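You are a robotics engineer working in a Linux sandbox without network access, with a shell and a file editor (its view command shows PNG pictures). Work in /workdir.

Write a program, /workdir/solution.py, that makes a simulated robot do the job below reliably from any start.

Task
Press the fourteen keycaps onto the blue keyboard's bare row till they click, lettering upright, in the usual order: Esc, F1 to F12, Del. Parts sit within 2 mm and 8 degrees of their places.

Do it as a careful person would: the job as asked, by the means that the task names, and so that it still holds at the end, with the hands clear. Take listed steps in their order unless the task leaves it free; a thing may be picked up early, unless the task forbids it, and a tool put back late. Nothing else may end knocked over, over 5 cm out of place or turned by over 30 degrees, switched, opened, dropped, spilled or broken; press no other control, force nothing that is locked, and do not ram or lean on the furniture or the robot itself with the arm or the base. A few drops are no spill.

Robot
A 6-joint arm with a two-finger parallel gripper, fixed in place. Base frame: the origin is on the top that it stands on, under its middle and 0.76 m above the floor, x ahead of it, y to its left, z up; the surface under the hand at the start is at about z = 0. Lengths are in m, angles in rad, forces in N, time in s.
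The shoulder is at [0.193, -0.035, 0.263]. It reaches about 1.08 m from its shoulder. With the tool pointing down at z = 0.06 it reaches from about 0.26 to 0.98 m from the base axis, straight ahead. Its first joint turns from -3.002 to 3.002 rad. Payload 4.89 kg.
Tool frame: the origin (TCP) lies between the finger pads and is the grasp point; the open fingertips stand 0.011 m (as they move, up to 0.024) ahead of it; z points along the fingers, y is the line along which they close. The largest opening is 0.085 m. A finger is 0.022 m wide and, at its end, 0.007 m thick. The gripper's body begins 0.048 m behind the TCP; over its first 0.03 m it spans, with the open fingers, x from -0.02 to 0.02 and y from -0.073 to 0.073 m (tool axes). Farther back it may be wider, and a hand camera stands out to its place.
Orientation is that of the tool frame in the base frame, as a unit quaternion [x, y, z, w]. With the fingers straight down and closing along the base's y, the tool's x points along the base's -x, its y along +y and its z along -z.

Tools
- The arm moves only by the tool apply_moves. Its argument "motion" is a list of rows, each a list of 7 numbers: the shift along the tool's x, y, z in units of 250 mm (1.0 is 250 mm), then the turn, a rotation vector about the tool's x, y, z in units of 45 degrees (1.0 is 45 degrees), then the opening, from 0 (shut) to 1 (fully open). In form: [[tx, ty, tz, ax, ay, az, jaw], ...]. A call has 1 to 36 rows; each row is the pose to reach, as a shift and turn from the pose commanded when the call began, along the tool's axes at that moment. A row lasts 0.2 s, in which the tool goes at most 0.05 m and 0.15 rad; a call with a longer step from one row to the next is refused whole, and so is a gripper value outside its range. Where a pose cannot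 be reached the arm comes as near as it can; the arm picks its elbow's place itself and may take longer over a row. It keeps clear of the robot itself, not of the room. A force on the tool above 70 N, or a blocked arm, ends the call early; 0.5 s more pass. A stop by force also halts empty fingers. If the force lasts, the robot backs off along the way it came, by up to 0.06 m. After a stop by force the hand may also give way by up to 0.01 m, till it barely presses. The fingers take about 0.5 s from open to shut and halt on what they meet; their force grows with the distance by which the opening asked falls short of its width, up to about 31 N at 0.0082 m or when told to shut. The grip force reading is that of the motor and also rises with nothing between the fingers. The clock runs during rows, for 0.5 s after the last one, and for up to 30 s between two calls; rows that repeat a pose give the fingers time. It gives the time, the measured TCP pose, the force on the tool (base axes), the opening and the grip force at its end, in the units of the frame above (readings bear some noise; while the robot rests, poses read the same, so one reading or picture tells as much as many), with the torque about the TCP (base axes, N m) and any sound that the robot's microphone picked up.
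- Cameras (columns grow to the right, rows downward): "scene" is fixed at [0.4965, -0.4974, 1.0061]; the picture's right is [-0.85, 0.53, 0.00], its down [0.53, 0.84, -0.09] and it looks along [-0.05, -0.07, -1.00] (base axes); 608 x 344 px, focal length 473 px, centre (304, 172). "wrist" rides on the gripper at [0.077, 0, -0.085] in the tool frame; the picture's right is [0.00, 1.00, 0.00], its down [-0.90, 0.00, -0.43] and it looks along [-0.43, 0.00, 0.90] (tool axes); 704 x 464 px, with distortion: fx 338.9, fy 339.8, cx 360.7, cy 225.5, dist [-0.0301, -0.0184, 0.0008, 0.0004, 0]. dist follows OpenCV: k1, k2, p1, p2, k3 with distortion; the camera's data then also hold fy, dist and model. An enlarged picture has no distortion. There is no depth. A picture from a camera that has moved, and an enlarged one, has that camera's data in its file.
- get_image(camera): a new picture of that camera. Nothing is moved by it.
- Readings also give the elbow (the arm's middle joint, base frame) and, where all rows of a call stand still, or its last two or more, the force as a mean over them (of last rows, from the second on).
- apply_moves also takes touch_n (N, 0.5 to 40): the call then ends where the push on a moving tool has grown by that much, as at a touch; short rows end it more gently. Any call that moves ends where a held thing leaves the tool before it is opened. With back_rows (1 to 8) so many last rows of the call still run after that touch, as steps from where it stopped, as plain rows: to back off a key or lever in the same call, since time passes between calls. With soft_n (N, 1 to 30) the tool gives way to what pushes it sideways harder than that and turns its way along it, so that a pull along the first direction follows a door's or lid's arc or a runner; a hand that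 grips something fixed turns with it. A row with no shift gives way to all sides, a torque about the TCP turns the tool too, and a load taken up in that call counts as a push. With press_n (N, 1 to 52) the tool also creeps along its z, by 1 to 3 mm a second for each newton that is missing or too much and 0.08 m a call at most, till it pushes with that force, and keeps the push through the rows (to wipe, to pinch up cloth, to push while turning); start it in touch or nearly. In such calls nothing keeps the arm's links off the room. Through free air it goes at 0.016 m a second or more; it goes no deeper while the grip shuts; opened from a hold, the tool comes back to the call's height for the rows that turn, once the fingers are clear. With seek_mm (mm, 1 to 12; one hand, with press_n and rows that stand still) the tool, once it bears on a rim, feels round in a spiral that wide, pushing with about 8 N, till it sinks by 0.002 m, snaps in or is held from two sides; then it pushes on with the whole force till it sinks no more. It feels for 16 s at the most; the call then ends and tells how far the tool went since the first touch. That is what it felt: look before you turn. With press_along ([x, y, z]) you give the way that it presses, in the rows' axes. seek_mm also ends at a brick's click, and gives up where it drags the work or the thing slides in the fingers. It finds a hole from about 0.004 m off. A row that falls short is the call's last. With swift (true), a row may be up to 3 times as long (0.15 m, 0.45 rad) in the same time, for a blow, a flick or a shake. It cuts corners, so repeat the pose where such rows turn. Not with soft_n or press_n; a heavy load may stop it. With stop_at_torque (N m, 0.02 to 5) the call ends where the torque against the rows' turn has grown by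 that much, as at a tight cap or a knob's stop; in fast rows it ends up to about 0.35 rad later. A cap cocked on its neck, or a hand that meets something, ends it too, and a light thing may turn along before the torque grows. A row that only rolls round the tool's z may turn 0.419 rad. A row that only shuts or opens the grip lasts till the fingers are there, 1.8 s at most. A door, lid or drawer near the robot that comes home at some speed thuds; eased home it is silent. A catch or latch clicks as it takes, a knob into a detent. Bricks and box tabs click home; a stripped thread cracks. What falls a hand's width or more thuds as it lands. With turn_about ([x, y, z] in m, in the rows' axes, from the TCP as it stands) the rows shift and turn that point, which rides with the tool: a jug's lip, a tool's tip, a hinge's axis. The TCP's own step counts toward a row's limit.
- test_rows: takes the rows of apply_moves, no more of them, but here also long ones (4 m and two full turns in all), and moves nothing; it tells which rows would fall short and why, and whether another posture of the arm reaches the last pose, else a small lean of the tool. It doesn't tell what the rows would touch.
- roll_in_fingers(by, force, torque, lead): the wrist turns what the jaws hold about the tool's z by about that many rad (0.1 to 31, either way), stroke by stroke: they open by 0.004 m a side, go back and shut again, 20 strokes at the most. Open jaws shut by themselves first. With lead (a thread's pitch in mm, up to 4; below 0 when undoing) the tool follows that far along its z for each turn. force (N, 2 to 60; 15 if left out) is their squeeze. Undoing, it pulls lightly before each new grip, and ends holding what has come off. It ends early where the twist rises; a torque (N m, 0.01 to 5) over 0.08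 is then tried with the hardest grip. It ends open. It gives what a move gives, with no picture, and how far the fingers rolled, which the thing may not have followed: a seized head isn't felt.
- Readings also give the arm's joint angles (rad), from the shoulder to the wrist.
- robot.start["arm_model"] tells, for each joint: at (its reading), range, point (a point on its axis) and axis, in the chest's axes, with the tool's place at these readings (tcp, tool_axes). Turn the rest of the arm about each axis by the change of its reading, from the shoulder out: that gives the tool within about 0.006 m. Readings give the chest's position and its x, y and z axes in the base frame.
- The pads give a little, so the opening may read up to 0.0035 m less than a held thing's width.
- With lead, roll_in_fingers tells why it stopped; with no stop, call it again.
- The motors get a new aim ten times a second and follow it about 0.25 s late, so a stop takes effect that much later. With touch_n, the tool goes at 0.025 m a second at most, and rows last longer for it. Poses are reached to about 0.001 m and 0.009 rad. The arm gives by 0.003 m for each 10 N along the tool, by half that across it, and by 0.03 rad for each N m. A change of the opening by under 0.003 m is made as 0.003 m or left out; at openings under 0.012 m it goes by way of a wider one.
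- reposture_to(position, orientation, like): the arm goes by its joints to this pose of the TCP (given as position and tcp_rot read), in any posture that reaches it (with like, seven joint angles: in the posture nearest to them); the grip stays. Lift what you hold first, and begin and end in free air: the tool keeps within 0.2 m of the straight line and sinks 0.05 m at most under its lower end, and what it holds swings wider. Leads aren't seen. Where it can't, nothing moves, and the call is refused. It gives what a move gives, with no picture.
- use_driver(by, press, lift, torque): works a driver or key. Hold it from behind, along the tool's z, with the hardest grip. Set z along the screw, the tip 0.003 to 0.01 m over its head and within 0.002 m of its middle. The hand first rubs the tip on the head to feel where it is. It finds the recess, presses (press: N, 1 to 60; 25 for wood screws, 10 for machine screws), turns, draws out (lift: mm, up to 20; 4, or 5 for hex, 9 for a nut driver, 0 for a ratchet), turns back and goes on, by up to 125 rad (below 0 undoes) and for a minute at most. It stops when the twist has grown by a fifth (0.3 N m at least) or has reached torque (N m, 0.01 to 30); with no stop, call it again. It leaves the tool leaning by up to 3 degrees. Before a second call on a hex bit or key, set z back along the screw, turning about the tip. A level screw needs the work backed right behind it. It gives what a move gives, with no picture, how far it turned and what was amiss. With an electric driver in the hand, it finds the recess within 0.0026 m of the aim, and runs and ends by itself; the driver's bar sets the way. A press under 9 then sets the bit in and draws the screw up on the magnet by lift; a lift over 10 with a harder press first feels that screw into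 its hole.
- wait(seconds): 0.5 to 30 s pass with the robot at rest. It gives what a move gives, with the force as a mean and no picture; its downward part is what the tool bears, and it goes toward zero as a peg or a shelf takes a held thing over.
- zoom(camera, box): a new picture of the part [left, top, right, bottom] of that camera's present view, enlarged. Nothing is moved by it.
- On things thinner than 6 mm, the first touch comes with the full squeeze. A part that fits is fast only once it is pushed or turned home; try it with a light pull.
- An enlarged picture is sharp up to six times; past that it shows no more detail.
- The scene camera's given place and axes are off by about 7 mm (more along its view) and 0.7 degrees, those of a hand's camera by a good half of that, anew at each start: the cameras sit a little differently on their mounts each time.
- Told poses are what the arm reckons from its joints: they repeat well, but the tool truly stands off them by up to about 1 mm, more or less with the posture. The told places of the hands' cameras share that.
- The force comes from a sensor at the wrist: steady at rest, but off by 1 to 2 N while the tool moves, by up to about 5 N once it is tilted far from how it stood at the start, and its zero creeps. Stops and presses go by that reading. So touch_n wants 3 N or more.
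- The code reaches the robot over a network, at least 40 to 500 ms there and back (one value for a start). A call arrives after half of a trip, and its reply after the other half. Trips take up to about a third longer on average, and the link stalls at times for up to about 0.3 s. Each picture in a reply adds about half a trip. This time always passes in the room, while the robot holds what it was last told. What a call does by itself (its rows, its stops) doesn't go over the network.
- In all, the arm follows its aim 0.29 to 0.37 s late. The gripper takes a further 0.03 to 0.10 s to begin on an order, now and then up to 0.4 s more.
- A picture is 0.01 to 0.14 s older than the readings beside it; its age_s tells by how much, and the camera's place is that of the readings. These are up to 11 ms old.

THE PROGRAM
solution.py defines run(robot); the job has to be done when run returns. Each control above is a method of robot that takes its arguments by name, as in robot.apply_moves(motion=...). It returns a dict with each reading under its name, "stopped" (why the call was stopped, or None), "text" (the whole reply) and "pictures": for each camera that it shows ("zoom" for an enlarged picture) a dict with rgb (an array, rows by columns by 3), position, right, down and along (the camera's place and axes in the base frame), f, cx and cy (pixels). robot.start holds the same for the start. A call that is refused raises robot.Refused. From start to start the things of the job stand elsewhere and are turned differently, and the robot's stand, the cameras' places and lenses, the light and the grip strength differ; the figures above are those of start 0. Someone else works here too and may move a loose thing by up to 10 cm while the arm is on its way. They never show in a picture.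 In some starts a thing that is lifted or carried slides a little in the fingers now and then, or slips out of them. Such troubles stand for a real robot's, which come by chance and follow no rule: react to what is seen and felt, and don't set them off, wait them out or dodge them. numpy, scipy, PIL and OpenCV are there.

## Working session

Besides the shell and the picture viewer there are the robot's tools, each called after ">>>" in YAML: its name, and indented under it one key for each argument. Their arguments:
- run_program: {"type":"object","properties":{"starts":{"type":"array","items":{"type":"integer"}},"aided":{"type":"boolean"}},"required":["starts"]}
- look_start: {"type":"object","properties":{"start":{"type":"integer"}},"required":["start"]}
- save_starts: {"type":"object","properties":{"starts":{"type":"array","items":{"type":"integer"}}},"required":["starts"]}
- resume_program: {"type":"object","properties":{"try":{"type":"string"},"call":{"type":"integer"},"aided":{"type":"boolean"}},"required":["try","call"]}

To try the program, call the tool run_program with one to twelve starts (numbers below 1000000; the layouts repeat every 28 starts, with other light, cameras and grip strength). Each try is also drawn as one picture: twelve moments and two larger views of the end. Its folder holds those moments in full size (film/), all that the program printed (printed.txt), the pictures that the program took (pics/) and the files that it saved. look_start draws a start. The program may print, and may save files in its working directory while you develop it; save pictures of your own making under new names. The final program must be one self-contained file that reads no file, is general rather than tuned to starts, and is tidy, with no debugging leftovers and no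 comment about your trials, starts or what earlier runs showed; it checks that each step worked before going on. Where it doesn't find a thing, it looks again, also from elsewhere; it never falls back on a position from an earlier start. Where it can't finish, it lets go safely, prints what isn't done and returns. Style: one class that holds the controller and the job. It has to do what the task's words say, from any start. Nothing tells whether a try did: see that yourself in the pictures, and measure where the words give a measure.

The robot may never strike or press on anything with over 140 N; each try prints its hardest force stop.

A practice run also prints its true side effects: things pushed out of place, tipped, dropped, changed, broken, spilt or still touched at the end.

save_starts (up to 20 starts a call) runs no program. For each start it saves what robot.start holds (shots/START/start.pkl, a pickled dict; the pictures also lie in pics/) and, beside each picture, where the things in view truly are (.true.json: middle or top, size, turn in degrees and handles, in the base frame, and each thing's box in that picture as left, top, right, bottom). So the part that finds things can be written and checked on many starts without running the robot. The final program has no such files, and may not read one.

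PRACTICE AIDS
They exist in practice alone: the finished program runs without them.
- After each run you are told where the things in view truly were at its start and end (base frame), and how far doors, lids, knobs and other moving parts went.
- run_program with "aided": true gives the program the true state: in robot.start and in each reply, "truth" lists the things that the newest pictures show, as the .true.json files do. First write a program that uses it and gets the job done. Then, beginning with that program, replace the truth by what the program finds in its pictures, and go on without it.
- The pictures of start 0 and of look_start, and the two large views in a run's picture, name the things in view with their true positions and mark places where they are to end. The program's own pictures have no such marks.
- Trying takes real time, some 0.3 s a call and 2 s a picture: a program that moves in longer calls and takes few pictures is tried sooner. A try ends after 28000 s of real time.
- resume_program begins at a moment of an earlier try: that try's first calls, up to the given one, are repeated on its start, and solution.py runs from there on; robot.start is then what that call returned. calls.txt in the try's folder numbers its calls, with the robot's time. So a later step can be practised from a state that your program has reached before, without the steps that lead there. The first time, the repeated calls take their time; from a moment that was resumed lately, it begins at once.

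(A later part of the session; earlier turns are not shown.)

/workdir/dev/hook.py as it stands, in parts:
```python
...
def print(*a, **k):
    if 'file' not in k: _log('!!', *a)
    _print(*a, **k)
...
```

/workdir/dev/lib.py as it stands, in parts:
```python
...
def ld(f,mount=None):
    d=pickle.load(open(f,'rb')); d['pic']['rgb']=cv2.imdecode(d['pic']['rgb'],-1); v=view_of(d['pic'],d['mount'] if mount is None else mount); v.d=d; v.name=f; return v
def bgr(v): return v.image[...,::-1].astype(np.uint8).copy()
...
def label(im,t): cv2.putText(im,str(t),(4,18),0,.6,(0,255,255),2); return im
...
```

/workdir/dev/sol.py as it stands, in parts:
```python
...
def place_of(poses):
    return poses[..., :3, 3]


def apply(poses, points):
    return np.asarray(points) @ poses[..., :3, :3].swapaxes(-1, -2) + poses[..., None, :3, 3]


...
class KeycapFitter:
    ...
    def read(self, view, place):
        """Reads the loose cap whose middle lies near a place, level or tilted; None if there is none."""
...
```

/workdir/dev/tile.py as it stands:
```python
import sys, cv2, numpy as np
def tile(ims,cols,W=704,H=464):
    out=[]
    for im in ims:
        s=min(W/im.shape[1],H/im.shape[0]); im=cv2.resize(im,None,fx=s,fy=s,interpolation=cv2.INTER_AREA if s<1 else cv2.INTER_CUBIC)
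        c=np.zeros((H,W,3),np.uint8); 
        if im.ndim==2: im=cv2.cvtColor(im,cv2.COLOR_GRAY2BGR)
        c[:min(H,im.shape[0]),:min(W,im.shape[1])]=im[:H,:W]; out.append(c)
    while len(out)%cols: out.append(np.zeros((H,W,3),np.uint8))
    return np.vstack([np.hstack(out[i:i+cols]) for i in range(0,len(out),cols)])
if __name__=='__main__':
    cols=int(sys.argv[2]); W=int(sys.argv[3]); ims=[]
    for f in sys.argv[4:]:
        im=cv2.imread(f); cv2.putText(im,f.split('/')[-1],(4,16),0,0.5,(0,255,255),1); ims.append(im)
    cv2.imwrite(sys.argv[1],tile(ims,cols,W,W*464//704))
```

```bash
cd /workdir; sed -n 330,660p src/c_job.py; cat dev/hook.py; cat dev/rep.py; cat dev/p.sh; cat dev/lib.py
```

```text
        woodiness, brightness = self.woodiness(view)
        ground = ndimage.grey_opening(brightness, 61)
        cream = (woodiness < 0.62) & (woodiness + brightness / 4 > 0.42) & (brightness > np.maximum(1.4 * ground, 0.75))
        cream = ndimage.binary_opening(ndimage.binary_fill_holes(ndimage.binary_closing(cream)), iterations=2)
        level = self.level + 0.008
        pixels = blobs(view, cream, level, 90e-6, 900e-6)
        places = on_level(view, pixels[pixels[:, 1] < FINGER_LINE], level)
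        near = norm(places - place_of(view.pose), axis=1) < 0.45
        return places[near & within(apply(inv(self.desk), places), self.bounds, 0.01)]

    def read(self, view, place):
        """Reads the loose cap whose middle lies near a place, level or tilted; None if there is none."""
        close = self.close_up(view, place)
        foot = pose(place - UP * CAP_HEIGHT / 2)
        reading = read_cap(close, foot)
        if reading.score < SURE:
            tilts = pose(turn=np.vstack([0 * UP, 0.45 * ring(6)]))
            tilted = max((read_cap(close, foot @ tilt, slack=(0.5, 0.5)) for tilt in tilts), key=lambda one: one.score)
            reading = tilted if tilted.score > reading.score + 0.01 else reading
        return reading if reading.score > LEGIBLE else None

    def register(self, reading):
        """Files a reading of a loose cap, in place of any other cap that was thought to lie there."""
        self.loose = {number: cap for number, cap in self.loose.items() if gap(cap, reading.pose)[0] > 0.012}
        if reading.number not in self.seated:
            self.loose[reading.number] = reading.pose

    def survey(self, wanted):
        """Looks the desk over, outward from the hand, till the wanted caps are found."""
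        spots = apply(self.desk, lattice(65, 0.04).reshape(-1, 3) + self.level * UP)
        spots = spots[within(apply(inv(self.desk), spots), self.bounds, -0.01)]
        spots = spots[np.argsort(norm(spots - place_of(self.tool), axis=1))]
        self.strays, done = [], [place_of(self.seat(number)) for number in self.seated]
        while len(spots) and not wanted <= set(self.loose):
            target, spots = spots[0], spots[1:]
            view = self.look_at(target)
            if view is None:
                continue
            self.map_desk(view)
            for place in self.cap_places(view):
                if all(norm((place - other)[:2]) > 0.014 for other in done):
                    reading = self.read(view, place)
                    if reading:
                        self.register(reading)
                        done.append(place_of(reading.pose))
                    else:
                        self.strays.append(place)
            self.update_relief()
            shown = within(project(view, spots), (40, view.image.shape[1] - 40, 40, FINGER_LINE - 15))
            spots = spots[~(shown & (norm(spots - place_of(view.pose), axis=1) < 0.42))]

    # ------------------------------------------------------------------ handling a cap

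    def seating_cost(self, number, held, margin=0.005):
        """What it costs to seat a cap that is held so: infinite unless the fingers fit across the row."""
        tools = self.seat(number) @ inv(held)
        fits = (abs(held[..., 1, 1]) > 0.97) & (abs(tip_height(held) - GRIP_HEIGHT - 0.0008) < 0.0035)
        for poses in (tools, self.sighting_pose(tools, held)):
            fits[fits] = self.can_stand(poses[fits], margin)
        return np.where(fits, strain(tools), np.inf)

    def sighting_pose(self, tools, held):
        """Over a seat, drawn back so that the camera sees the stem past the held cap."""
        ray = unit(place_of(held) - place_of(self.eye))
        past = np.einsum('...ij,...j->...i', tools[..., :3, :3], np.cross((0, 1, 0), ray))
        back = unit(past * (-1, -1, 0))
        height = 0.027
        shift = np.maximum(0.017 + height * past[..., 2:], 0) / np.maximum(norm(past[..., :2], axis=-1, keepdims=True), 0.5)
        return pose(height * UP + shift * back) @ tools

    def choose_grip(self, number, tried):
        """The best grip on a loose cap: rather one that can go straight to the seat, and a new one."""
        self.update_relief(without=number)
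        grips = grips_on(self.loose[number])
        cost = grips.cost + self.effort(grips.tool) + np.minimum(self.seating_cost(number, grips.held), 3.5)
        for opening in np.unique(grips.opening):
            these = grips.opening == opening
            blocked = np.maximum(0.0005 - self.finger_room(grips.tool[these], opening + 0.002), 0)
            cost[these] += np.where(blocked > 0, 4 + 300 * np.minimum(blocked, 0.1), 0)
        for grip in tried:
            same_line = (gap(grip.tool, grips.tool)[0] < 0.04) & (abs(grips.tool[:, :3, 1] @ grip.tool[:3, 1]) > 0.98)
            cost += 1.5 * same_line + 1.0 * (gap(grip.held, grips.held)[1] < 0.04)
        cost[~(self.can_stand(grips.tool, 0.005) & self.can_stand(lifted(grips.tool, HOVER), 0.005))] = np.inf
        best = cost.argmin()
        if cost[best] > 30:
            raise RuntimeError('there is no room or reach to grip it')
        return SimpleNamespace(tool=grips.tool[best], held=grips.held[best], opening=grips.opening[best])

    def look_again(self, number):
        """Renews the pose of a loose cap that lies just under the hand."""
        middle = apply(self.loose.pop(number), [UP * CAP_HEIGHT / 2])[0]
        reading = self.read(self.picture(), middle)
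        if reading:
            self.register(reading)
        if number not in self.loose:
            raise RuntimeError('it does not lie where it was thought to')

    def pick(self, number, tried):
        """Takes a loose cap, after a fresh look at it from just above."""
        grip = self.choose_grip(number, tried)
        for _ in range(3):
            self.opening = grip.opening
            self.travel(lifted(grip.tool, HOVER))
            self.look_again(number)
            grip = self.choose_grip(number, tried)
            distance, angle = gap(self.aim, lifted(grip.tool, HOVER))
            if distance < 0.015 and angle < 0.3:
                break
        tried.append(grip)
        self.opening = grip.opening
        if self.feel_down(grip.tool, 0.007) and self.tool[2, 3] > grip.tool[2, 3] + 0.004:
            raise RuntimeError('the fingers met something on the way down')
        self.set_opening(0.0)
        if not self.gripping():
            raise RuntimeError('the fingers did not shut on it')
        self.held, self.carried = grip.held, number
        del self.loose[number]
        self.rise(HOVER)
        self.measure_held(number, self.picture())

    def gripping(self):
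        return 0.012 < self.width < 0.021

    def measure_held(self, number, view):
        """Checks that the cap is in the fingers and sees how it sits there now."""
        if not self.gripping():
            raise RuntimeError('it slipped out of the fingers')
        cap = self.tool @ self.held
        close = self.close_up(view, apply(cap, [UP * CAP_HEIGHT])[0])
        slack = np.where(abs(self.held[1, :2]) > 0.7, 0.1, 0.02)
        reading = read_cap(close, cap, slack, np.linspace(-0.24, 0.24, 5), [number])
        if reading.score < LEGIBLE:
            raise RuntimeError('it cannot be read in the fingers')
        self.held = inv(self.tool) @ reading.pose

    def set_down(self, number):
        """Sets the held cap on a free spot, turned so that it can be taken for seating from there."""
        self.update_relief()
        window = round(0.066 / MAP_CELL)
        ground = np.where(self.wood == 0, np.float32(1), self.relief)
        brush = np.ones((window, window), np.uint8)
        even = (cv2.dilate(ground, brush) == cv2.erode(ground, brush)) & (ground >= 0) & (ground < 0.01)
        spots = lattice(101, 0.025).reshape(-1, 3)
        spots = spots[even[self.cell_of(spots)] & (abs(norm(spots - SHOULDER * (1, 1, 0), axis=1) - 0.6) < 0.27)]
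        spots[:, 2] = self.level + np.minimum(self.relief[self.cell_of(spots)], TRAY_FLOOR)
        way = norm(spots - place_of(self.tool), axis=1) + norm(spots - place_of(self.seat(number)), axis=1)
        caps = (pose(spots[np.argsort(way)[:120:3]])[:, None] @ spin(np.arange(16) * np.pi / 8)).reshape(-1, 4, 4)
        helds = grips_on(np.eye(4))
        onward = helds.cost + self.seating_cost(number, helds.held)
        tools = caps @ inv(self.held)
        cost = np.full(len(caps), 20.0)
        for index in np.argsort(onward)[:4]:
            again = caps @ helds.tool[index]
            fine = self.can_stand(again)
            cost[fine] = np.minimum(cost, onward[index] + self.effort(again))[fine]
        cost += self.effort(tools) + 2 * norm(place_of(caps) - place_of(self.tool), axis=1)
        cost[~(self.can_stand(tools, 0.004) & self.can_stand(lifted(tools, HOVER), 0.004))] = np.inf
        if not np.isfinite(cost).any():
            raise RuntimeError('there is no free spot to set it down')
        tool = tools[cost.argmin()]
        self.travel(lifted(tool, HOVER))
        self.feel_down(lifted(tool, -0.004), 0.009)
        self.let_go(number, OPEN, HOVER)

    def let_go(self, number, opening, height):
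        if not self.gripping():
            raise RuntimeError('it slipped out of the fingers')
        self.loose[number], self.held = self.tool @ self.held, None
        self.set_opening(opening)
        self.rise(height)

    def locate_seat(self, number, view):
        """Shifts the row onto a seat's stem as it shows now; False if the keyboard is not where it was."""
        level = self.row[2, 3]
        stems = apply(inv(self.row), on_level(view, find_stems(view, level), level))
        offsets = stems[:, None, :2] - np.outer(SEATS, (1, 0))
        mine = norm(offsets[:, number], axis=1)
        astray = within(stems, CASE) & (norm(offsets[:, self.bare()], axis=2).min(1) > 0.007)
        if not len(stems) or mine.min() > 0.005 or astray.sum() > 1:
            return False
        self.row = self.row @ pose((*offsets[mine.argmin(), number], 0))
        return True

    def set_on_switch(self, number):
        """Sets the held cap lightly on its switch; False if it is not held in a way that allows that."""
        for _ in range(5):
            if np.isinf(self.seating_cost(number, self.held[None], 0.0005)[0]):
                return False
            self.travel(self.sighting_pose(self.seat(number) @ inv(self.held), self.held))
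            view = self.picture()
            self.measure_held(number, view)
            if not self.locate_seat(number, view):
                self.fit_row([self.find_row()], calibrate=False)
            elif np.isfinite(self.seating_cost(number, self.held[None], 0)[0]):
                goal = self.seat(number) @ inv(self.held)
                self.clicked = False
                self.feel_down(lifted(goal, -0.003), 0.0095)
                if self.clicked or self.tool[2, 3] < goal[2, 3] + 0.0035:
                    self.let_go(number, RELEASE, 0.03)
                    return True
                self.rise(0.03)
        raise RuntimeError('it does not go onto its switch')

    def on_switch(self, number):
        """Whether a cap that was just looked at lies on its own switch, lettering upright."""
        distance, angle = gap(self.seat(number), self.loose[number])
        return distance < 0.006 and angle < 0.2

    def press(self, number):
        """Presses a cap that lies on its switch with the shut fingers, till it clicks."""
        tools, cost = pushes_on(self.seat(number))
        cost += 2 * self.effort(tools)
        cost[~(self.can_stand(tools, 0.004) & self.can_stand(lifted(tools, 0.02), 0.004))] = np.inf
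        for _ in range(2):
            goal = tools[cost.argmin()]
            if np.isinf(cost.min()):
                raise RuntimeError('its seat is out of reach')
            self.travel(lifted(goal, 0.02))
            self.set_opening(0.0)
            self.push(goal)
            self.rise(0.025)
            if self.clicked:
                return
            cost += gap(goal, tools)[1] < 0.8
        raise RuntimeError('it does not click')

    def push(self, goal):
        """Pushes down harder step by step. The fingertips keep their spot, as they would tip the cap
        and jam it, but under a hard push they rock it a little."""
        idle, step = self.force, 0.001
        self.feel_down(lifted(goal, -0.002), 0.008)
        spot = apply(self.tool, [UP * TIP])[0]
        for rocking in np.tile(0.0007 * ring(5), (5, 1)):
            load, height = self.force - idle, self.tool[2, 3] - goal[2, 3]
            if self.clicked or height < -0.005 or (height > 0.0035 and load[2] > 15):
                return
            shift = 0.7 * (spot - apply(self.tool, [UP * TIP])[0]) + 0.0001 * load + rocking * (load[2] > 30)
            shift[2] = -step * np.clip((HARDEST_PUSH - load[2]) / 5, -1, 1)
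            self.move([pose(shift) @ self.aim] * 2)
            step = np.clip(step * 5 / max(self.force[2] - idle[2] - load[2], 2.5), 0.0008, 0.003)

    def fit(self, number, tried):
        """One go at fitting a cap."""
        self.survey({number})
        if number not in self.loose:
            raise RuntimeError('it was not found')
        self.pick(number, tried)
        while not self.set_on_switch(number):
            self.set_down(number)
            if len(tried) > 10:
                raise RuntimeError('no grip on it suits its seat')
            self.pick(number, tried)
        self.look_again(number)
        if not self.on_switch(number):
            raise RuntimeError('it did not stay on its switch')
        if not self.clicked:
            self.press(number)
        self.seated.add(number)
        del self.loose[number]
        self.update_relief()

    # ------------------------------------------------------------------ the whole job

    def get_clear(self):
        """Gets the hand clear after a mishap, with any cap in it set down."""
        if self.held is None or not self.gripping():
            self.held = None
            self.set_opening(max(self.opening, RELEASE))
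        self.rise(np.clip(HOVER - self.finger_room(self.tool, OPEN), 0.005, HOVER))
        if self.held is not None:
            self.set_down(self.carried)

    def persist(self, name, tries, step, *arguments):
        """Does a step, starting over after each mishap, and tells whether it got done."""
        for _ in range(tries):
            try:
                if self.troubled:
                    self.get_clear()
                self.troubled = False
                step(*arguments)
                return True
            except (RuntimeError, self.robot.Refused) as trouble:
                print(f'{name}: {trouble}')
                self.troubled = True
        return False

    def check_row(self):
        """Takes caps off the list of fitted ones where a stem shows bare after all."""
        view = self.look_at(place_of(self.row), 0.26, self.row[:3, 0])
        if view is None:
            raise RuntimeError('it cannot be seen')
        level = self.row[2, 3]
        stems = on_level(view, find_stems(view, level), level)
        for number in list(self.seated):
            if (norm(stems - place_of(self.seat(number)), axis=1) < 0.004).any():
                self.seated.remove(number)

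    def withdraw(self):
        """Leaves the hand empty, open and clear of the work."""
        if self.held is not None:
            self.feel_down(lifted(self.tool, self.level - self.tool[2, 3]), 0.07)
            self.held = None
        self.set_opening(OPEN)
        self.rise(np.clip(self.level + 0.13 - self.tool[2, 3], 0.002, 0.1))

    def run(self):
        if self.persist('Desk', 2, self.find_work) and self.persist('Keyboard', 3, self.calibrate):
            self.persist('Caps', 3, self.survey, set(self.bare()))
            for _ in range(2):
                for number in self.bare():
                    self.persist(LABELS[number], 6, self.fit, number, [])
                self.persist('Row', 2, self.check_row)
                if not self.bare():
                    break
        self.withdraw()
        missing = [LABELS[number] for number in self.bare()]
        print('Not fitted: ' + ', '.join(missing) if missing else 'All fourteen caps clicked into place.')


def run(robot):
    KeycapFitter(robot).run()
# ---- development hook (not part of the final program)
import pickle, time as _t, sys as _sys, traceback as _tb, functools as _ft
np.set_printoptions(precision=2, suppress=True, linewidth=200)
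_LOG = open('log.txt', 'w')
def _log(*a): print(*a, file=_LOG, flush=True)
class _Proxy:
    def __init__(s, r):
        s._r = r; s.start = r.start; s.Refused = r.Refused; s.n = 0; s.truth = r.start.get('truth'); s.t = 0; s.job = None
        if s.truth: pickle.dump(s.truth, open('truth.pkl', 'wb'))
    def __getattr__(s, name):
        def call(**k):
            rep = getattr(s._r, name)(**k); s.n += 1
            who = [f.name for f in _tb.extract_stack()[:-1] if f.name not in ('wrap', 'run', '<module>', 'move', 'call')][-3:]
            if rep.get('truth') is not None: s.truth = rep['truth']
            if rep.get('pictures'):
                p = list(rep['pictures'].values())[0]; j = s.job
                pickle.dump(dict(pic={**p, 'rgb': cv2.imencode('.png', np.asarray(p['rgb']))[1]}, truth=rep.get('truth'), who=who, mount=j.mount, tones=j.tones, row=j.row, tool=j.tool, held=j.held, bounds=j.bounds, desk=j.desk), open(f'v{s.n:04d}_{name[:4]}.pkl', 'wb'))
                _log(f'#{s.n}', name, '/'.join(who))
            else:
                s.t = rep.get('time', s.t)
                _log(f'#{s.n} t{s.t:.0f}', '/'.join(who), len(k.get('motion', [])), np.array(rep['position']) * 1e3, 'F', rep.get('mean force', rep['force']), 'w', rep['grip_width'], rep['grip_force'], rep.get('heard') or '', (rep['stopped'] or '')[:110])
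            return rep
        return call
def _mm(T): return f'{place_of(T)*1e3} {np.degrees(turn_of(T))}'
def _true_caps(j): return [(t, pose([*t['centre'][:2], t['foot_top_z'][0]]) @ spin(np.radians(t['yaw']))) for t in (j.robot.truth or []) if t['name'] == 'keycap']
def _err(j, T):
    c = _true_caps(j)
    if not c: return ''
    t, P = min(c, key=lambda x: gap(x[1], T)[0])
    return f"ERR {(place_of(T)-place_of(P))*1e3} {np.degrees(turn_of(inv(P)@T))} tilt {t['tilt']}"
def _after(name):
    def deco(f):
        old = getattr(KeycapFitter, name)
        def wrap(s, *a, **k):
            r = old(s, *a, **k); f(s, r, *a, **k); return r
        setattr(KeycapFitter, name, wrap)
    return deco
@_after('read')
def _(s, r, view, place, *a, **k): _log('  read', place * 1e3, r and f'{LABELS[r.number]} {r.score:.3f} {_mm(r.pose)} {_err(s, r.pose)}')
@_after('measure_held')
def _(s, r, n, *a, **k):
    g = _G[0]; _log('  held', LABELS[n], f'{_last[0].score:.3f}', 'vs plan', _mm(inv(g.held) @ s.held), 'tip', round(tip_height(s.held) * 1e3, 1), _err(s, s.tool @ s.held))
_G = [None]; _last = [None]; _rc = read_cap
def read_cap(*a, **k): _last[0] = _rc(*a, **k); return _last[0]
@_after('choose_grip')
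def _(s, g, n, *a, **k):
    _G[0] = g; _log('  grip', LABELS[n], 'lean', round(np.degrees(np.arcsin(g.tool[2, 0]))), 'open', round(g.opening * 1e3), 'direct', s.seating_cost(n, g.held[None]), 'room', round(float(s.finger_room(g.tool, g.opening)) * 1e3, 1), 'q', arm_for(g.tool)[0])
_ls = KeycapFitter.locate_seat
def _locate(s, n, view):
    old = s.row; r = _ls(s, n, view); _log('  seat', LABELS[n], _mm(inv(old) @ s.row) if r else None); return r
KeycapFitter.locate_seat = _locate
@_after('feel_down')
def _(s, r, goal, *a, **k): _log('  touch', _tb.extract_stack()[-3].name, r, s.clicked, (place_of(s.tool) - place_of(goal)) * 1e3, 'lean', round(np.degrees(np.arccos(-goal[2, 2].clip(-1, 1)))))
@_after('on_switch')
def _(s, r, n, *a, **k): _log('  sits', LABELS[n], r, f'{_last[0].score:.3f}', _mm(inv(s.seat(n)) @ s.loose[n]))
@_after('fit_row')
def _(s, r, sg, **k):
    kb = [t for t in (s.robot.truth or []) if 'keyboard' in t['name']]
    e = kb and _mm(inv(pose([*kb[0]['centre'][:2], kb[0]['foot_top_z'][0] + ROW_HEIGHT]) @ spin(np.radians(kb[0]['yaw'])) @ pose((0, .053, 0))) @ s.row)
    _log('  row', [len(x[1]) for x in sg], 'mount', _mm(s.mount), 'level', round(s.level * 1e3, 1), 'ERR', e)
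@_after('survey')
def _(s, r, w, *a, **k):
    if len(w) > 1: _log('  survey', sorted(s.loose), 'strays', len(s.strays), 'tones', np.array(s.tones), 'bounds', s.bounds * 1e3, s.rough_bounds * 1e3)
_print = print
def print(*a, **k):
    if 'file' not in k: _log('!!', *a)
    _print(*a, **k)
def run(robot):
    p = _Proxy(robot); j = KeycapFitter(p); p.job = j; t0 = _t.process_time()
    try: j.run()
    finally:
        if j.relief is not None:
            cv2.imwrite('relief.png', np.dstack([np.clip(j.relief * 6000 + 20, 0, 255), (j.wood > 0) * 120, (j.wood < 0) * 80]).astype(np.uint8))
        print('calls', p.n, 'time', p.t, 'cpu', round(_t.process_time() - t0))
import sys,glob,re
# condensed report of run logs: only irregular things
for d in sorted(sum([glob.glob(f'/workdir/runs/{int(a):03d}_*') if a.isdigit() else glob.glob('/workdir/runs/'+a) for a in sys.argv[1:]],[])):
    try: L=open(d+'/log.txt').read().split('\n')
    except FileNotFoundError: print(d,'no log'); continue
    print('==',d.split('/')[-1]); n=0; leans=[]; peak=[]; g=None; last=''; fz=0; rows=[]; pz=[]; tz=[]; pl=[]; snaps=0
    nums=lambda s:[float(x) for x in re.findall(r'-?\d+\.?\d*',s)]
    for l in L:
        if l.startswith('#'):
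            n=l.split()[0]
            if '/push ' in l and ' F [' in l and peak: peak[-1]=max(peak[-1],round(nums(l.split(' F ')[1])[2]))
            if 'stopped' in l and 'feel_down' not in l: print(' ',l[:200])
            elif 'stopped' in l and 'pick/feel_down' in l: print(' ',l[:120])
        elif l.startswith('!!'): print(' ',n,l[:150])
        elif l.startswith('  row'): rows.append(l)
        elif l.startswith('  survey'): print(' ',n,rows[-1][:150] if rows else ''); print(' ',l[:210]); rows=[]
        elif l.startswith('  grip'): g=l
        elif l.startswith('  held'):
            p=l.split(); v=nums(l.split('vs plan')[1])
            if float(p[2])<.95 or max(map(abs,v[:3]))>2.5 or max(map(abs,v[3:6]))>5: print(' ',n,l[:170])
            if g: leans.append(g.split()[3]+('*' if 'inf' in g else '')+('s' if g.split()[5]!='27' else '')); g=None
        elif l.startswith('  seat'):
            if 'None' in l or max(map(abs,nums(l.split('[')[1])[:2]))>1.8: print(' ',n,l)
        elif l.startswith('  touch set_on'): pz.append(round(nums(l.split('[')[1])[2]-3,1)); snaps+='True True' in l
        elif l.startswith('  touch push'): tz.append(round(nums(l.split('[')[1])[2]-2,1)); pl.append(int(nums(l)[-1])); peak.append(0)
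        elif l.startswith('  sits'):
            p=l.split(); v=nums(l.split('[',1)[1])
            if p[2]!='True' or float(p[3])<.97 or max(map(abs,v[:3]))>3: print(' ',n,l)
    print('  leans',' '.join(leans),'| push',peak,'| set z',min(pz,default=0),max(pz,default=0),'early',snaps,'| top z',min(tz,default=0),max(tz,default=0),'leans',max(pl,default=0))
#!/bin/bash
# p.sh rundir from to [width]
awk -v a=$2 -v b=$3 '/^#/{n=substr($1,2)+0} n>=a&&n<=b' /workdir/runs/$1/log.txt | sed 's/fit\/insert\///; s/fit\/pick\///; s/_run_code\///' | grep -v 'get_image\|zoom' | cut -c1-${4:-130}; echo
import sys,pickle,json,time,glob,os; sys.path.insert(0,'/workdir/dev')
from sol import *
from tile import tile
np.set_printoptions(precision=2,suppress=True,linewidth=190)
def ld(f,mount=None):
    d=pickle.load(open(f,'rb')); d['pic']['rgb']=cv2.imdecode(d['pic']['rgb'],-1); v=view_of(d['pic'],d['mount'] if mount is None else mount); v.d=d; v.name=f; return v
def bgr(v): return v.image[...,::-1].astype(np.uint8).copy()
def run_dir(n): return glob.glob(f'/workdir/runs/{int(n):03d}_*')[0]
def pic(n,c,**k): return ld(glob.glob(run_dir(n)+f'/v{int(c):04d}_*')[0],**k)
def mm(T): return f'{place_of(T)*1e3} {np.degrees(turn_of(T))}'
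def label(im,t): cv2.putText(im,str(t),(4,18),0,.6,(0,255,255),2); return im
def scatter(sets,title,W=480,H=400):
    im=np.full((H,W,3),255,np.uint8); A=np.vstack([s for s,_,_ in sets]); lo,hi=A.min(0),A.max(0)
    f=lambda p:np.c_[40+(p[:,0]-lo[0])/(hi[0]-lo[0])*(W-50),H-25-(p[:,1]-lo[1])/(hi[1]-lo[1])*(H-50)].astype(int)
    for s,c,r in sets:
        for p in f(s): cv2.circle(im,tuple(map(int,p)),r,c,-1)
    for t in np.linspace(0,1,5):
        v=lo+t*(hi-lo); p=f(v[None])[0]
        cv2.putText(im,f'{v[0]:.2f}',(int(p[0])-25,H-6),0,.42,0,1); cv2.putText(im,f'{v[1]:.2f}',(0,int(p[1])),0,.42,0,1)
    cv2.putText(im,title,(60,15),0,.55,0,1); return im
```

```bash
cd /workdir; ls runs | tail -8; dev/p.sh 020_start18 360 420 170
```

```text
019_start12
019_start4
020_start11
020_start13
020_start17
020_start18
020_start26
020_start7
#360 t570 travel 15 [ 500.  -304.    79.5] F [-1.4, 0.1, -0.2] w 0.0267 0.1  
  read [ 499.63 -310.66    7.62] F10 0.997 [ 500.61 -313.09   -0.7 ] [ -0.    -0.   167.14] ERR [-0.39  0.91 -0.7 ] [-0.    0.    0.14] tilt 0
  grip F10 lean 40 open 27 direct [inf] room 3.4 q [-0.58  0.78  2.14  3.2   2.22 -2.03]
#363 t574 feel_down 9 [ 502.2 -305.7   27.5] F [-1.0, -0.2, 0.0] w 0.0267 0.1  
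  touch pick False True [-0.14 -0.17  0.08] lean 40
#364 t576 set_opening 3 [ 502.2 -305.7   27.6] F [-0.93, -0.18, -0.02] w 0.0168 28.9  
#365 t578 rise 5 [ 501.6 -306.2   77.5] F [-1.1, -0.3, -0.5] w 0.0168 28.5  
  held F10 0.992 vs plan [0.38 0.17 0.13] [-0.11  0.02  0.27] tip 3.9 ERR [-0.43  0.27 -0.53] [-0.37  0.19  0.38] tilt 0
#368 t582 fit/set_down/travel 12 [ 532.6 -222.8   82.2] F [1.6, 1.0, -0.5] w 0.0168 29.0  
#369 t586 fit/set_down/feel_down 11 [ 532.5 -222.7   31.6] F [1.6, 0.8, 0.0] w 0.0168 28.5  stopped in row 11: the force on the tool changed by as much as was asked; the 
  touch set_down True True [-0.03 -0.36  3.8 ] lean 40
#370 t587 set_down/let_go/set_opening 3 [ 532.5 -222.7   31.6] F [1.81, 0.8, -0.16] w 0.0267 0.0  
#371 t589 set_down/let_go/rise 5 [ 532.3 -222.3   82.1] F [1.9, 0.7, -0.8] w 0.0267 0.0  
  grip F10 lean 45 open 27 direct [0.] room 0.7 q [-0.49  0.88  2.34  3.88  2.04 -2.61]
#372 t594 travel 19 [ 521.2 -216.5   80.7] F [-3.0, -1.3, 0.1] w 0.0267 0.2  
  read [ 524.96 -225.41    9.43] F10 0.997 [ 524.76 -225.46    3.39] [ -0.     0.   112.33] ERR [-0.24  0.54 -0.61] [0.   0.   0.33] tilt 0
  grip F10 lean 55 open 27 direct [0.] room 0.5 q [-0.43  1.03  2.29  4.14  2.16 -2.65]
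#375 t598 feel_down 11 [ 519.9 -213.6   34.5] F [-3.7, -1.3, -0.3] w 0.0267 0.1  stopped in row 10: the arm was blocked (forearm on something outside); the commanded pose
  touch pick True True [-0.03  0.12  5.67] lean 55
!! F10: the fingers met something on the way down
#376 t600 persist/get_clear/set_opening 3 [ 520.1 -213.6   34.5] F [-3.48, -1.5, -0.27] w 0.0267 0.0  
#377 t601 persist/get_clear/rise 4 [ 520.2 -213.6   79. ] F [-3.3, -1.4, -0.6] w 0.0267 0.0  
  grip F10 lean 10 open 27 direct [inf] room 0.6 q [-0.64  0.58  2.04  2.52  1.72 -1.02]
#378 t606 travel 20 [ 525.6 -225.3   82.6] F [0.4, 0.4, 0.6] w 0.0267 0.1  
  read [ 524.76 -225.46    9.19] F10 0.997 [ 525.2  -225.35    2.41] [ -0.    -0.   112.23] ERR [ 0.2   0.65 -1.59] [-0.   -0.    0.23] tilt 0
  grip F10 lean 45 open 27 direct [0.] room -0.5 q [-0.49  0.89  2.33  3.88  2.04 -2.61]
#381 t612 travel 19 [ 521.2 -216.6   80.3] F [-3.0, -1.3, -0.3] w 0.0267 0.0  
  read [ 525.2  -225.35    8.21] F10 0.997 [ 524.54 -225.56    3.54] [ -0.     0.   112.32] ERR [-0.46  0.44 -0.46] [0.   0.   0.32] tilt 0
  grip F10 lean 45 open 27 direct [0.] room 0.6 q [-0.49  0.89  2.34  3.88  2.04 -2.61]
#384 t616 feel_down 9 [ 521.3 -216.6   31. ] F [-3.0, -1.5, 0.2] w 0.0267 0.2  
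  touch pick False True [0.36 0.2  0.09] lean 45
#385 t618 set_opening 3 [ 521.2 -216.5   31. ] F [-3.06, -1.32, 0.34] w 0.0168 28.5  
#386 t620 rise 5 [ 521.2 -216.2   80.8] F [-3.1, -1.5, -0.3] w 0.0168 29.0  
  held F10 0.996 vs plan [-0.46  0.33 -0.1 ] [ 0.01  0.16 -0.26] tip 4.1 ERR [-0.15  0.44 -0.63] [-0.2   0.38  0.34] tilt 0
#389 t624 fit/set_on_switch/travel 15 [272.7  81.1  78. ] F [-2.1, -1.1, -0.3] w 0.0159 28.9  
  held F10 0.951 vs plan [2.64 0.49 2.7 ] [-0.06 -9.7   0.4 ] tip 1.7 ERR [-1.32  3.28  7.32] [-0.14 -9.77  0.11] tilt 7
  seat F10 [0.23 0.01 0.  ] [ 0.  0. -0.]
#392 t627 fit/set_on_switch/feel_down 12 [275.3  62.9  62.8] F [-2.7, -1.2, -0.6] w 0.0157 28.5  stopped in row 4: the force on the tool changed by as much as was asked; 
  touch set_on_switch True False [-0.2  -0.53 18.51] lean 55
#393 t628 fit/set_on_switch/rise 4 [275.1  62.9  92.8] F [-2.4, -1.2, -0.8] w 0.0157 28.8  
#394 t630 fit/set_on_switch/travel 3 [274.6  88.1  74.2] F [-2.5, -1.4, -0.7] w 0.0157 28.5  
  held F10 0.947 vs plan [5.   0.42 4.32] [ -0.1  -15.7    1.35] tip 0.9 ERR [-0.46  6.82 10.22] [ 0.19 -6.09  0.42] tilt 29
  seat F10 [-1.87 -0.    0.  ] [ 0.  0. -0.]
!! F10: there is no free spot to set it down
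#397 t632 persist/get_clear/rise 4 [274.2  87.9 104.8] F [-2.8, -1.1, -0.7] w 0.0157 28.6  
!! F10: there is no free spot to set it down
#398 t634 persist/get_clear/rise 2 [274.1  87.7 110.1] F [-2.7, -0.7, -0.8] w 0.0157 28.5  
!! F10: there is no free spot to set it down
#399 t635 persist/get_clear/rise 2 [273.9  87.7 115.2] F [-2.4, -1.1, -0.7] w 0.0157 28.9  
!! F10: there is no free spot to set it down
#400 t636 persist/get_clear/rise 2 [274.1  87.6 120.4] F [-2.5, -0.9, -0.7] w 0.0157 28.8  
!! F10: there is no free spot to set it down
#401 t637 persist/get_clear/rise 2 [274.1  87.5 125.1] F [-2.6, -1.0, -0.5] w 0.0151 29.0  
!! F11: there is no free spot to set it down
#402 t639 persist/get_clear/rise 2 [274.2  87.6 130.2] F [-2.9, -1.1, -1.0] w 0.0151 29.3  
!! F11: there is no free spot to set it down
#403 t640 persist/get_clear/rise 2 [274.2  88.  134.7] F [-2.7, -0.7, -0.8] w 0.0151 28.8  
!! F11: there is no free spot to set it down
#404 t641 persist/get_clear/rise 2 [274.3  87.7 140.3] F [-2.4, -0.9, -0.6] w 0.0151 28.3  
!! F11: there is no free spot to set it down
#405 t642 persist/get_clear/rise 2 [274.3  87.7 145.2] F [-2.7, -1.2, -0.8] w 0.0151 29.1  
!! F11: there is no free spot to set it down
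#406 t644 persist/get_clear/rise 2 [274.   87.7 150.4] F [-2.7, -1.0, -0.8] w 0.0151 29.1  
!! F11: there is no free spot to set it down
#407 t645 persist/get_clear/rise 2 [274.1  87.5 155.1] F [-2.4, -0.8, -1.1] w 0.0151 28.9  
!! F12: there is no free spot to set it down
#408 t646 persist/get_clear/rise 2 [273.8  87.6 160.3] F [-2.9, -1.0, -1.0] w 0.0151 29.3  
!! F12: there is no free spot to set it down
#409 t648 persist/get_clear/rise 2 [274.1  87.6 165. ] F [-2.6, -1.1, -1.3] w 0.0151 29.1  
!! F12: there is no free spot to set it down
#410 t649 persist/get_clear/rise 2 [274.2  87.7 170.2] F [-2.8, -1.1, -0.9] w 0.0151 28.7  
!! F12: there is no free spot to set it down
#411 t650 persist/get_clear/rise 2 [274.   87.4 175.2] F [-2.6, -0.8, -0.9] w 0.0151 28.2  
!! F12: there is no free spot to set it down
#412 t652 persist/get_clear/rise 2 [273.9  87.4 180.3] F [-2.9, -0.8, -0.9] w 0.0151 29.0  
!! F12: there is no free spot to set it down
#413 t653 persist/get_clear/rise 2 [273.9  87.5 185.5] F [-2.8, -1.0, -0.8] w 0.0151 28.7  
!! Del: there is no free spot to set it down
#414 t654 persist/get_clear/rise 2 [273.8  87.2 190.7] F [-2.8, -0.9, -1.0] w 0.0151 28.7  
!! Del: there is no free spot to set it down
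#415 t656 persist/get_clear/rise 2 [273.7  87.4 195.3] F [-2.6, -1.0, -0.8] w 0.0151 29.6  
!! Del: there is no free spot to set it down
#416 t657 persist/get_clear/rise 2 [273.8  87.5 200.5] F [-2.7, -0.9, -1.1] w 0.0151 28.4  
!! Del: there is no free spot to set it down
#417 t658 persist/get_clear/rise 2 [273.8  87.1 205.4] F [-2.7, -1.2, -1.0] w 0.0151 28.8  
!! Del: there is no free spot to set it down
#418 t659 persist/get_clear/rise 2 [273.9  87.3 210.4] F [-2.7, -1.1, -1.0] w 0.0151 29.1  
!! Del: there is no free spot to set it down
#419 t661 persist/get_clear/rise 2 [273.7  87.3 214.7] F [-2.4, -1.1, -1.0] w 0.0151 28.7  
!! Row: there is no free spot to set it down
#420 t662 persist/get_clear/rise 2 [273.8  87.3 220. ] F [-2.8, -1.1, -1.0] w 0.0151 28.8  
!! Row: there is no free spot to set it down
```

```bash
cd /workdir; cat > dev/show.py <<'E'
from lib import *
d=sys.argv[1]; ims=[]
for c in sys.argv[2:]:
    v=ld(glob.glob(f'/workdir/runs/{d}/v{int(c):04d}_*')[0]); im=cv2.resize(bgr(v),(528,int(528*v.image.shape[0]/v.image.shape[1]))); 
    im=cv2.copyMakeBorder(im,0,max(0,412-im.shape[0]),0,0,0)[:412]; ims.append(label(im,c))
while len(ims)%3: ims.append(ims[0]*0)
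cv2.imwrite('/workdir/dev/o.png',np.vstack([np.hstack(ims[i:i+3]) for i in range(0,len(ims),3)]))
E
cd dev; python3 show.py 020_start18 387 388 390 391 395 396; python3 - <<'E'
from lib import *
for c in (387,390,395):
    v=ld(glob.glob(f'/workdir/runs/020_start18/v{c:04d}_*')[0])
    t=min([t for t in v.d['truth'] if t['name']=='keycap'],key=lambda t:norm(np.array(t['centre'])-place_of(v.d['tool'])))
    print(c,t, apply(inv(v.d['tool']),[t['centre']])*1e3)
E
```

```text
387 {'name': 'keycap', 'centre': [0.525, -0.226, 0.06], 'size': [0.018, 0.018, 0.012], 'yaw': 112.0, 'tilt': 0, 'foot_top_z': [0.054, 0.065]} [[-7.36  0.34 22.11]]
390 {'name': 'keycap', 'centre': [0.274, 0.071, 0.053], 'size': [0.018, 0.018, 0.012], 'yaw': 94.0, 'tilt': 7, 'foot_top_z': [0.046, 0.06]} [[-10.46  -0.62  24.88]]
395 {'name': 'keycap', 'centre': [0.275, 0.073, 0.052], 'size': [0.018, 0.018, 0.012], 'yaw': 94.0, 'tilt': 29, 'foot_top_z': [0.042, 0.061]} [[-9.35  0.33 25.17]]
```

View /workdir/dev/o.png

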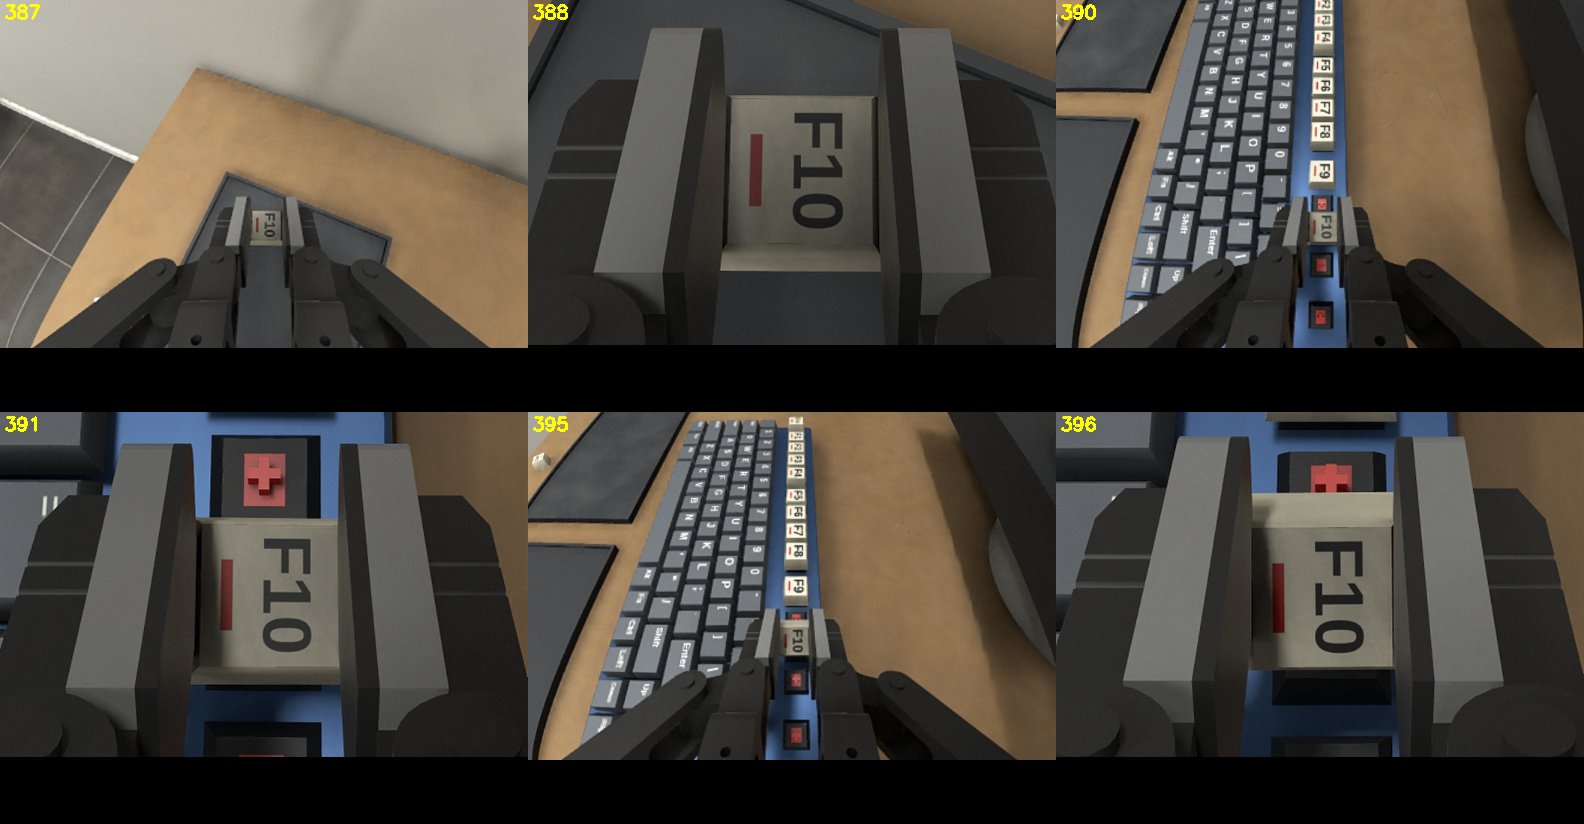

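```bash
cd /workdir; cat > dev/t13.py <<'E'
import glob,re
for d in sorted(glob.glob('/workdir/runs/0[12]*')):
    try: L=open(d+'/log.txt').read().split('\n')
    except: continue
    w0=None; out=[]; n=0; ws=[]
    for l in L:
        if not l.startswith('#') or ' w ' not in l: continue
        w=float(l.split(' w ')[1].split()[0])
        if 0.012<w<0.021:
            if w0 is None: w0=w; n+=1; ws.append(w)
            elif abs(w-w0)>0.0004: out.append(f"{l.split()[0]}:{l.split()[2].split('/')[-1]} {w0*1e3:.1f}->{w*1e3:.1f}"); w0=w
        else:
            if w0 and w<0.012 and 'push' not in l: out.append(l.split()[0]+' LOST')
            w0=None
    if n: print(d.split('/')[-1],n,min(ws),max(ws),out[:8])
E
python3 dev/t13.py
```

```text
016_start22 14 0.016 0.0172 []
017_start12 18 0.016 0.0168 ['#52:travel 16.8->16.0', '#105:press 16.8->17.2', '#139:press 16.4->18.0', '#172:press 16.4->18.0', '#204:press 16.8->17.2', '#238:press 16.8->17.6', '#405:travel 16.0->15.6', '#542:feel_down 16.4->16.0']
017_start25 15 0.016 0.0172 ['#105:press 16.8->16.3', '#284:feel_down 16.0->15.6']
017_start3 15 0.0161 0.0173 ['#386:press 16.3->16.8']
017_start4 23 0.0163 0.0173 ['#54:travel 16.8->16.3', '#59:press 16.3->16.8', '#202:press 16.8->17.3', '#287:travel 16.8->16.3', '#366:press 16.8->17.3', '#379:travel 17.3->16.8', '#392:press 16.8->17.3', '#395:press 17.3->17.9']
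019_start12 17 0.0152 0.0176 ['#78:travel 17.2->16.8', '#217:travel 16.0->15.6', '#276:travel 16.4->15.6', '#352:travel 16.0->15.6']
019_start4 20 0.0163 0.0173 ['#366:travel 17.3->16.8', '#391:travel 17.3->16.3', '#563:travel 16.8->16.1']
020_start11 18 0.0159 0.0173 []
020_start13 18 0.0164 0.0172 ['#264:rise 16.9->16.1', '#503:travel 16.9->16.4', '#590:travel 17.2->16.4']
020_start17 68 0.016 0.0168 []
020_start18 15 0.0165 0.0171 ['#389:travel 16.8->15.9', '#401:rise 15.9->15.1']
020_start26 15 0.0164 0.0168 ['#183:travel 16.4->16.0', '#186:feel_down 16.0->16.4']
020_start7 16 0.0164 0.0172 []
```

```bash
cd /workdir; grep -n '!!' runs/020_start26/log.txt | head -20; python3 dev/rep.py 020_start26 | awk '!s[$0]++' | head -30
```

```text
169:!! F1: it did not stay on its switch
178:!! F1: it does not lie where it was thought to
196:!! F1: it does not lie where it was thought to
214:!! F1: it does not lie where it was thought to
232:!! F1: it does not lie where it was thought to
250:!! F1: it does not lie where it was thought to
744:!! F1: it was not found
809:!! All fourteen caps clicked into place.
810:!! calls 578 time 889.9 cpu 40
== 020_start26
  #76   row [14, 14, 11, 11, 14] mount [0.52 1.9  0.7 ] [ 0.14 -0.08  0.5 ] level -20.0 ERR [1.5  1.39 0.02] [ 0.    0.   -0.51]
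    survey [0, 1, 2, 3, 4, 5, 6, 7, 8, 9, 10, 11, 12, 13] strays 5 tones [-0.09  0.51 97.48] bounds [ -718.19   161.81 -1103.33  -522.79] [ -717.03   162.97 -1087.6   -523.82]
  #122   sits F1 False 0.998 [ 6.68 -0.34 -0.99] [-2.78 22.15  0.78]
  #122 !! F1: it did not stay on its switch
  #128 !! F1: it does not lie where it was thought to
  #139 !! F1: it does not lie where it was thought to
  #150 !! F1: it does not lie where it was thought to
  #161 !! F1: it does not lie where it was thought to
  #172 !! F1: it does not lie where it was thought to
  #211   seat F3 [-1.83 -0.35  0.  ] [ 0.  0. -0.]
  #283   held F6 0.991 vs plan [2.88 0.08 0.43] [-0.04 -0.27  5.55] tip 3.6 ERR [ 0.3  -0.65  0.08] [ 0.19 -0.29 -0.05] tilt 1
  #286   held F6 0.991 vs plan [ 3.14  0.03 -0.25] [-0.08 -0.45  5.23] tip 4.3 ERR [-1.12 -0.52 -0.69] [-0.11 -0.16  0.29] tilt 1
  #527 !! F1: it was not found
  #578 !! All fourteen caps clicked into place.
  #578 !! calls 578 time 889.9 cpu 40
  leans 15 -10 10 10 -5 10 25s 10 10 10 10 10 10 10 -10 | push [26, 13, 18, 13, 19, 13, 15, 21, 15, 21, 21, 24, 16, 14] | set z -0.4 1.9 early 0 | top z 0.3 1.6 leans 25
```

```bash
cd /workdir; dev/p.sh 020_start26 104 142 190; cd dev; python3 show.py 020_start26 116 117 121 122 127 128
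```

```text
#104 t175 fit/press/push 2 [902.6 462.1  41.2] F [-5.5, -2.9, 26.2] w 0.0 29.1 snap 
#105 t176 fit/press/rise 4 [902.2 462.2  66.2] F [-0.5, -0.7, -1.0] w 0.0 30.3  
  grip F1 lean -10 open 27 direct [0.] room -1.4 q [0.67 1.   1.3  2.46 1.63 0.32]
#106 t181 travel 20 [670.8 558.7  62. ] F [-0.6, 0.0, -0.7] w 0.0269 0.1  
#107 t183 travel 7 [603.6 586.5  61.2] F [0.4, -0.4, 0.2] w 0.0269 0.0  
  read [604.18 585.48 -12.65] F1 0.994 [606.06 585.28 -18.32] [   0.01    0.   -159.9 ] ERR [ 1.06 -0.72 -2.32] [0.   0.01 0.1 ] tilt 0
  grip F1 lean -10 open 27 direct [0.] room -1.3 q [0.67 1.   1.29 2.46 1.63 0.31]
#110 t187 feel_down 9 [605.7 585.4  11. ] F [-0.3, -0.1, 0.4] w 0.0269 0.1  
  touch pick False True [0.46 0.42 0.02] lean 10
#111 t189 set_opening 3 [605.7 585.4  11. ] F [-0.44, -0.31, 0.55] w 0.0168 38.5  
#112 t191 rise 5 [606.1 586.   61.5] F [-0.3, 0.1, -0.2] w 0.0168 39.0  
  held F1 0.990 vs plan [-0.58 -0.15  0.03] [ 0.16  1.18 -0.82] tip 4.1 ERR [ 1.47  0.69 -2.77] [ 0.09  1.33 -0.7 ] tilt 0
#115 t194 fit/set_on_switch/travel 12 [881.2 443.7  59.7] F [-1.6, 0.5, -0.8] w 0.0168 38.6  
  held F1 0.987 vs plan [-0.63 -0.52 -0.09] [ 0.29  1.4  -0.74] tip 4.2 ERR [ 1.4   0.86 -2.71] [-0.11  0.29 -0.75] tilt 1
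  seat F1 [ 0.61 -0.09  0.  ] [ 0.  0. -0.]
#118 t198 fit/set_on_switch/feel_down 10 [881.4 443.9  35.2] F [-0.2, -0.1, 0.9] w 0.0168 38.7  stopped in row 10: the force on the tool changed by as much as was asked; the commanded pose n
  touch set_on_switch True False [ 0.03 -0.25  4.46] lean 9
#119 t199 set_on_switch/let_go/set_opening 3 [881.4 443.9  35.2] F [-0.66, -0.2, -0.08] w 0.0238 0.1  
#120 t201 set_on_switch/let_go/rise 3 [881.6 443.9  65.3] F [-0.4, 0.0, -0.3] w 0.0238 0.1  
  read [881.59 445.03  11.59] F1 0.998 [876.26 441.     3.33] [  25.34   13.42 -135.56] ERR [-0.74 -0.    3.33] [-2.68 22.16  0.27] tilt 43
  sits F1 False 0.998 [ 6.68 -0.34 -0.99] [-2.78 22.15  0.78]
!! F1: it did not stay on its switch
#123 t203 persist/get_clear/set_opening 3 [881.6 443.9  65.2] F [-0.73, 0.0, -0.3] w 0.0238 0.1  
#124 t205 persist/get_clear/rise 3 [881.1 444.   86.5] F [-0.7, 0.3, -0.2] w 0.0238 0.0  
  grip F1 lean 30 open 27 direct [0.32] room -5.1 q [0.28 1.17 1.03 2.66 1.31 2.75]
#125 t210 travel 20 [876.2 439.1  83.7] F [-0.9, 0.0, -0.1] w 0.0269 0.1  
#126 t213 travel 15 [872.7 435.9  81.8] F [0.5, -0.6, -0.2] w 0.0269 0.0  
  read [874.82 439.33   8.69] None
!! F1: it does not lie where it was thought to
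#129 t216 persist/get_clear/set_opening 3 [872.6 436.   81.7] F [0.44, -0.53, -0.24] w 0.0269 0.1  
#130 t217 persist/get_clear/rise 2 [872.7 436.2  87.1] F [0.8, -0.2, -1.8] w 0.0269 0.1  
#131 t219 survey/look_at/travel 4 [821.2 403.  147.3] F [-0.5, 0.2, -0.7] w 0.0269 0.0  
  read [829.87 637.06 -11.98] F6 0.992 [832.82 636.06 -18.25] [  -0.     -0.02 -143.5 ] ERR [-0.18 -2.94  1.75] [ 0.01 -0.   -0.5 ] tilt 0
  read [763.89 587.15 -11.98] F12 0.993 [765.58 584.09 -18.39] [ -0.    -0.01 -83.88] ERR [ 0.58 -1.91  1.61] [ 0.   -0.01  0.12] tilt 0
  read [879.31 441.6  -11.98] F1 0.964 [879.89 442.04  -7.38] [  46.33   17.73 -132.74] ERR [ 2.89  1.04 -7.38] [ 0.04 38.63 -1.27] tilt 43
  read [686.   549.45 -11.98] F10 0.995 [687.56 547.89 -19.64] [-0.01 -0.   40.14] ERR [-0.44 -1.11  0.36] [-0.01 -0.    0.14] tilt 0
  grip F1 lean 15 open 27 direct [inf] room -17.0 q [0.32 1.25 0.76 2.25 1.47 2.76]
#137 t223 travel 5 [875.9 438.4  70.9] F [-0.9, 0.0, -0.1] w 0.0269 0.1  
  read [877.16 439.65  -2.85] None
!! F1: it does not lie where it was thought to
#140 t225 persist/get_clear/set_opening 3 [875.9 438.3  70.8] F [-1.05, 0.19, -0.05] w 0.0269 0.0  
#141 t226 persist/get_clear/rise 2 [875.5 438.4  85.1] F [-1.3, -0.2, -0.4] w 0.0269 0.1  
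#142 t228 survey/look_at/travel 4 [821.1 402.8 147.7] F [-0.2, 0.4, -1.1] w 0.0269 0.1  
```

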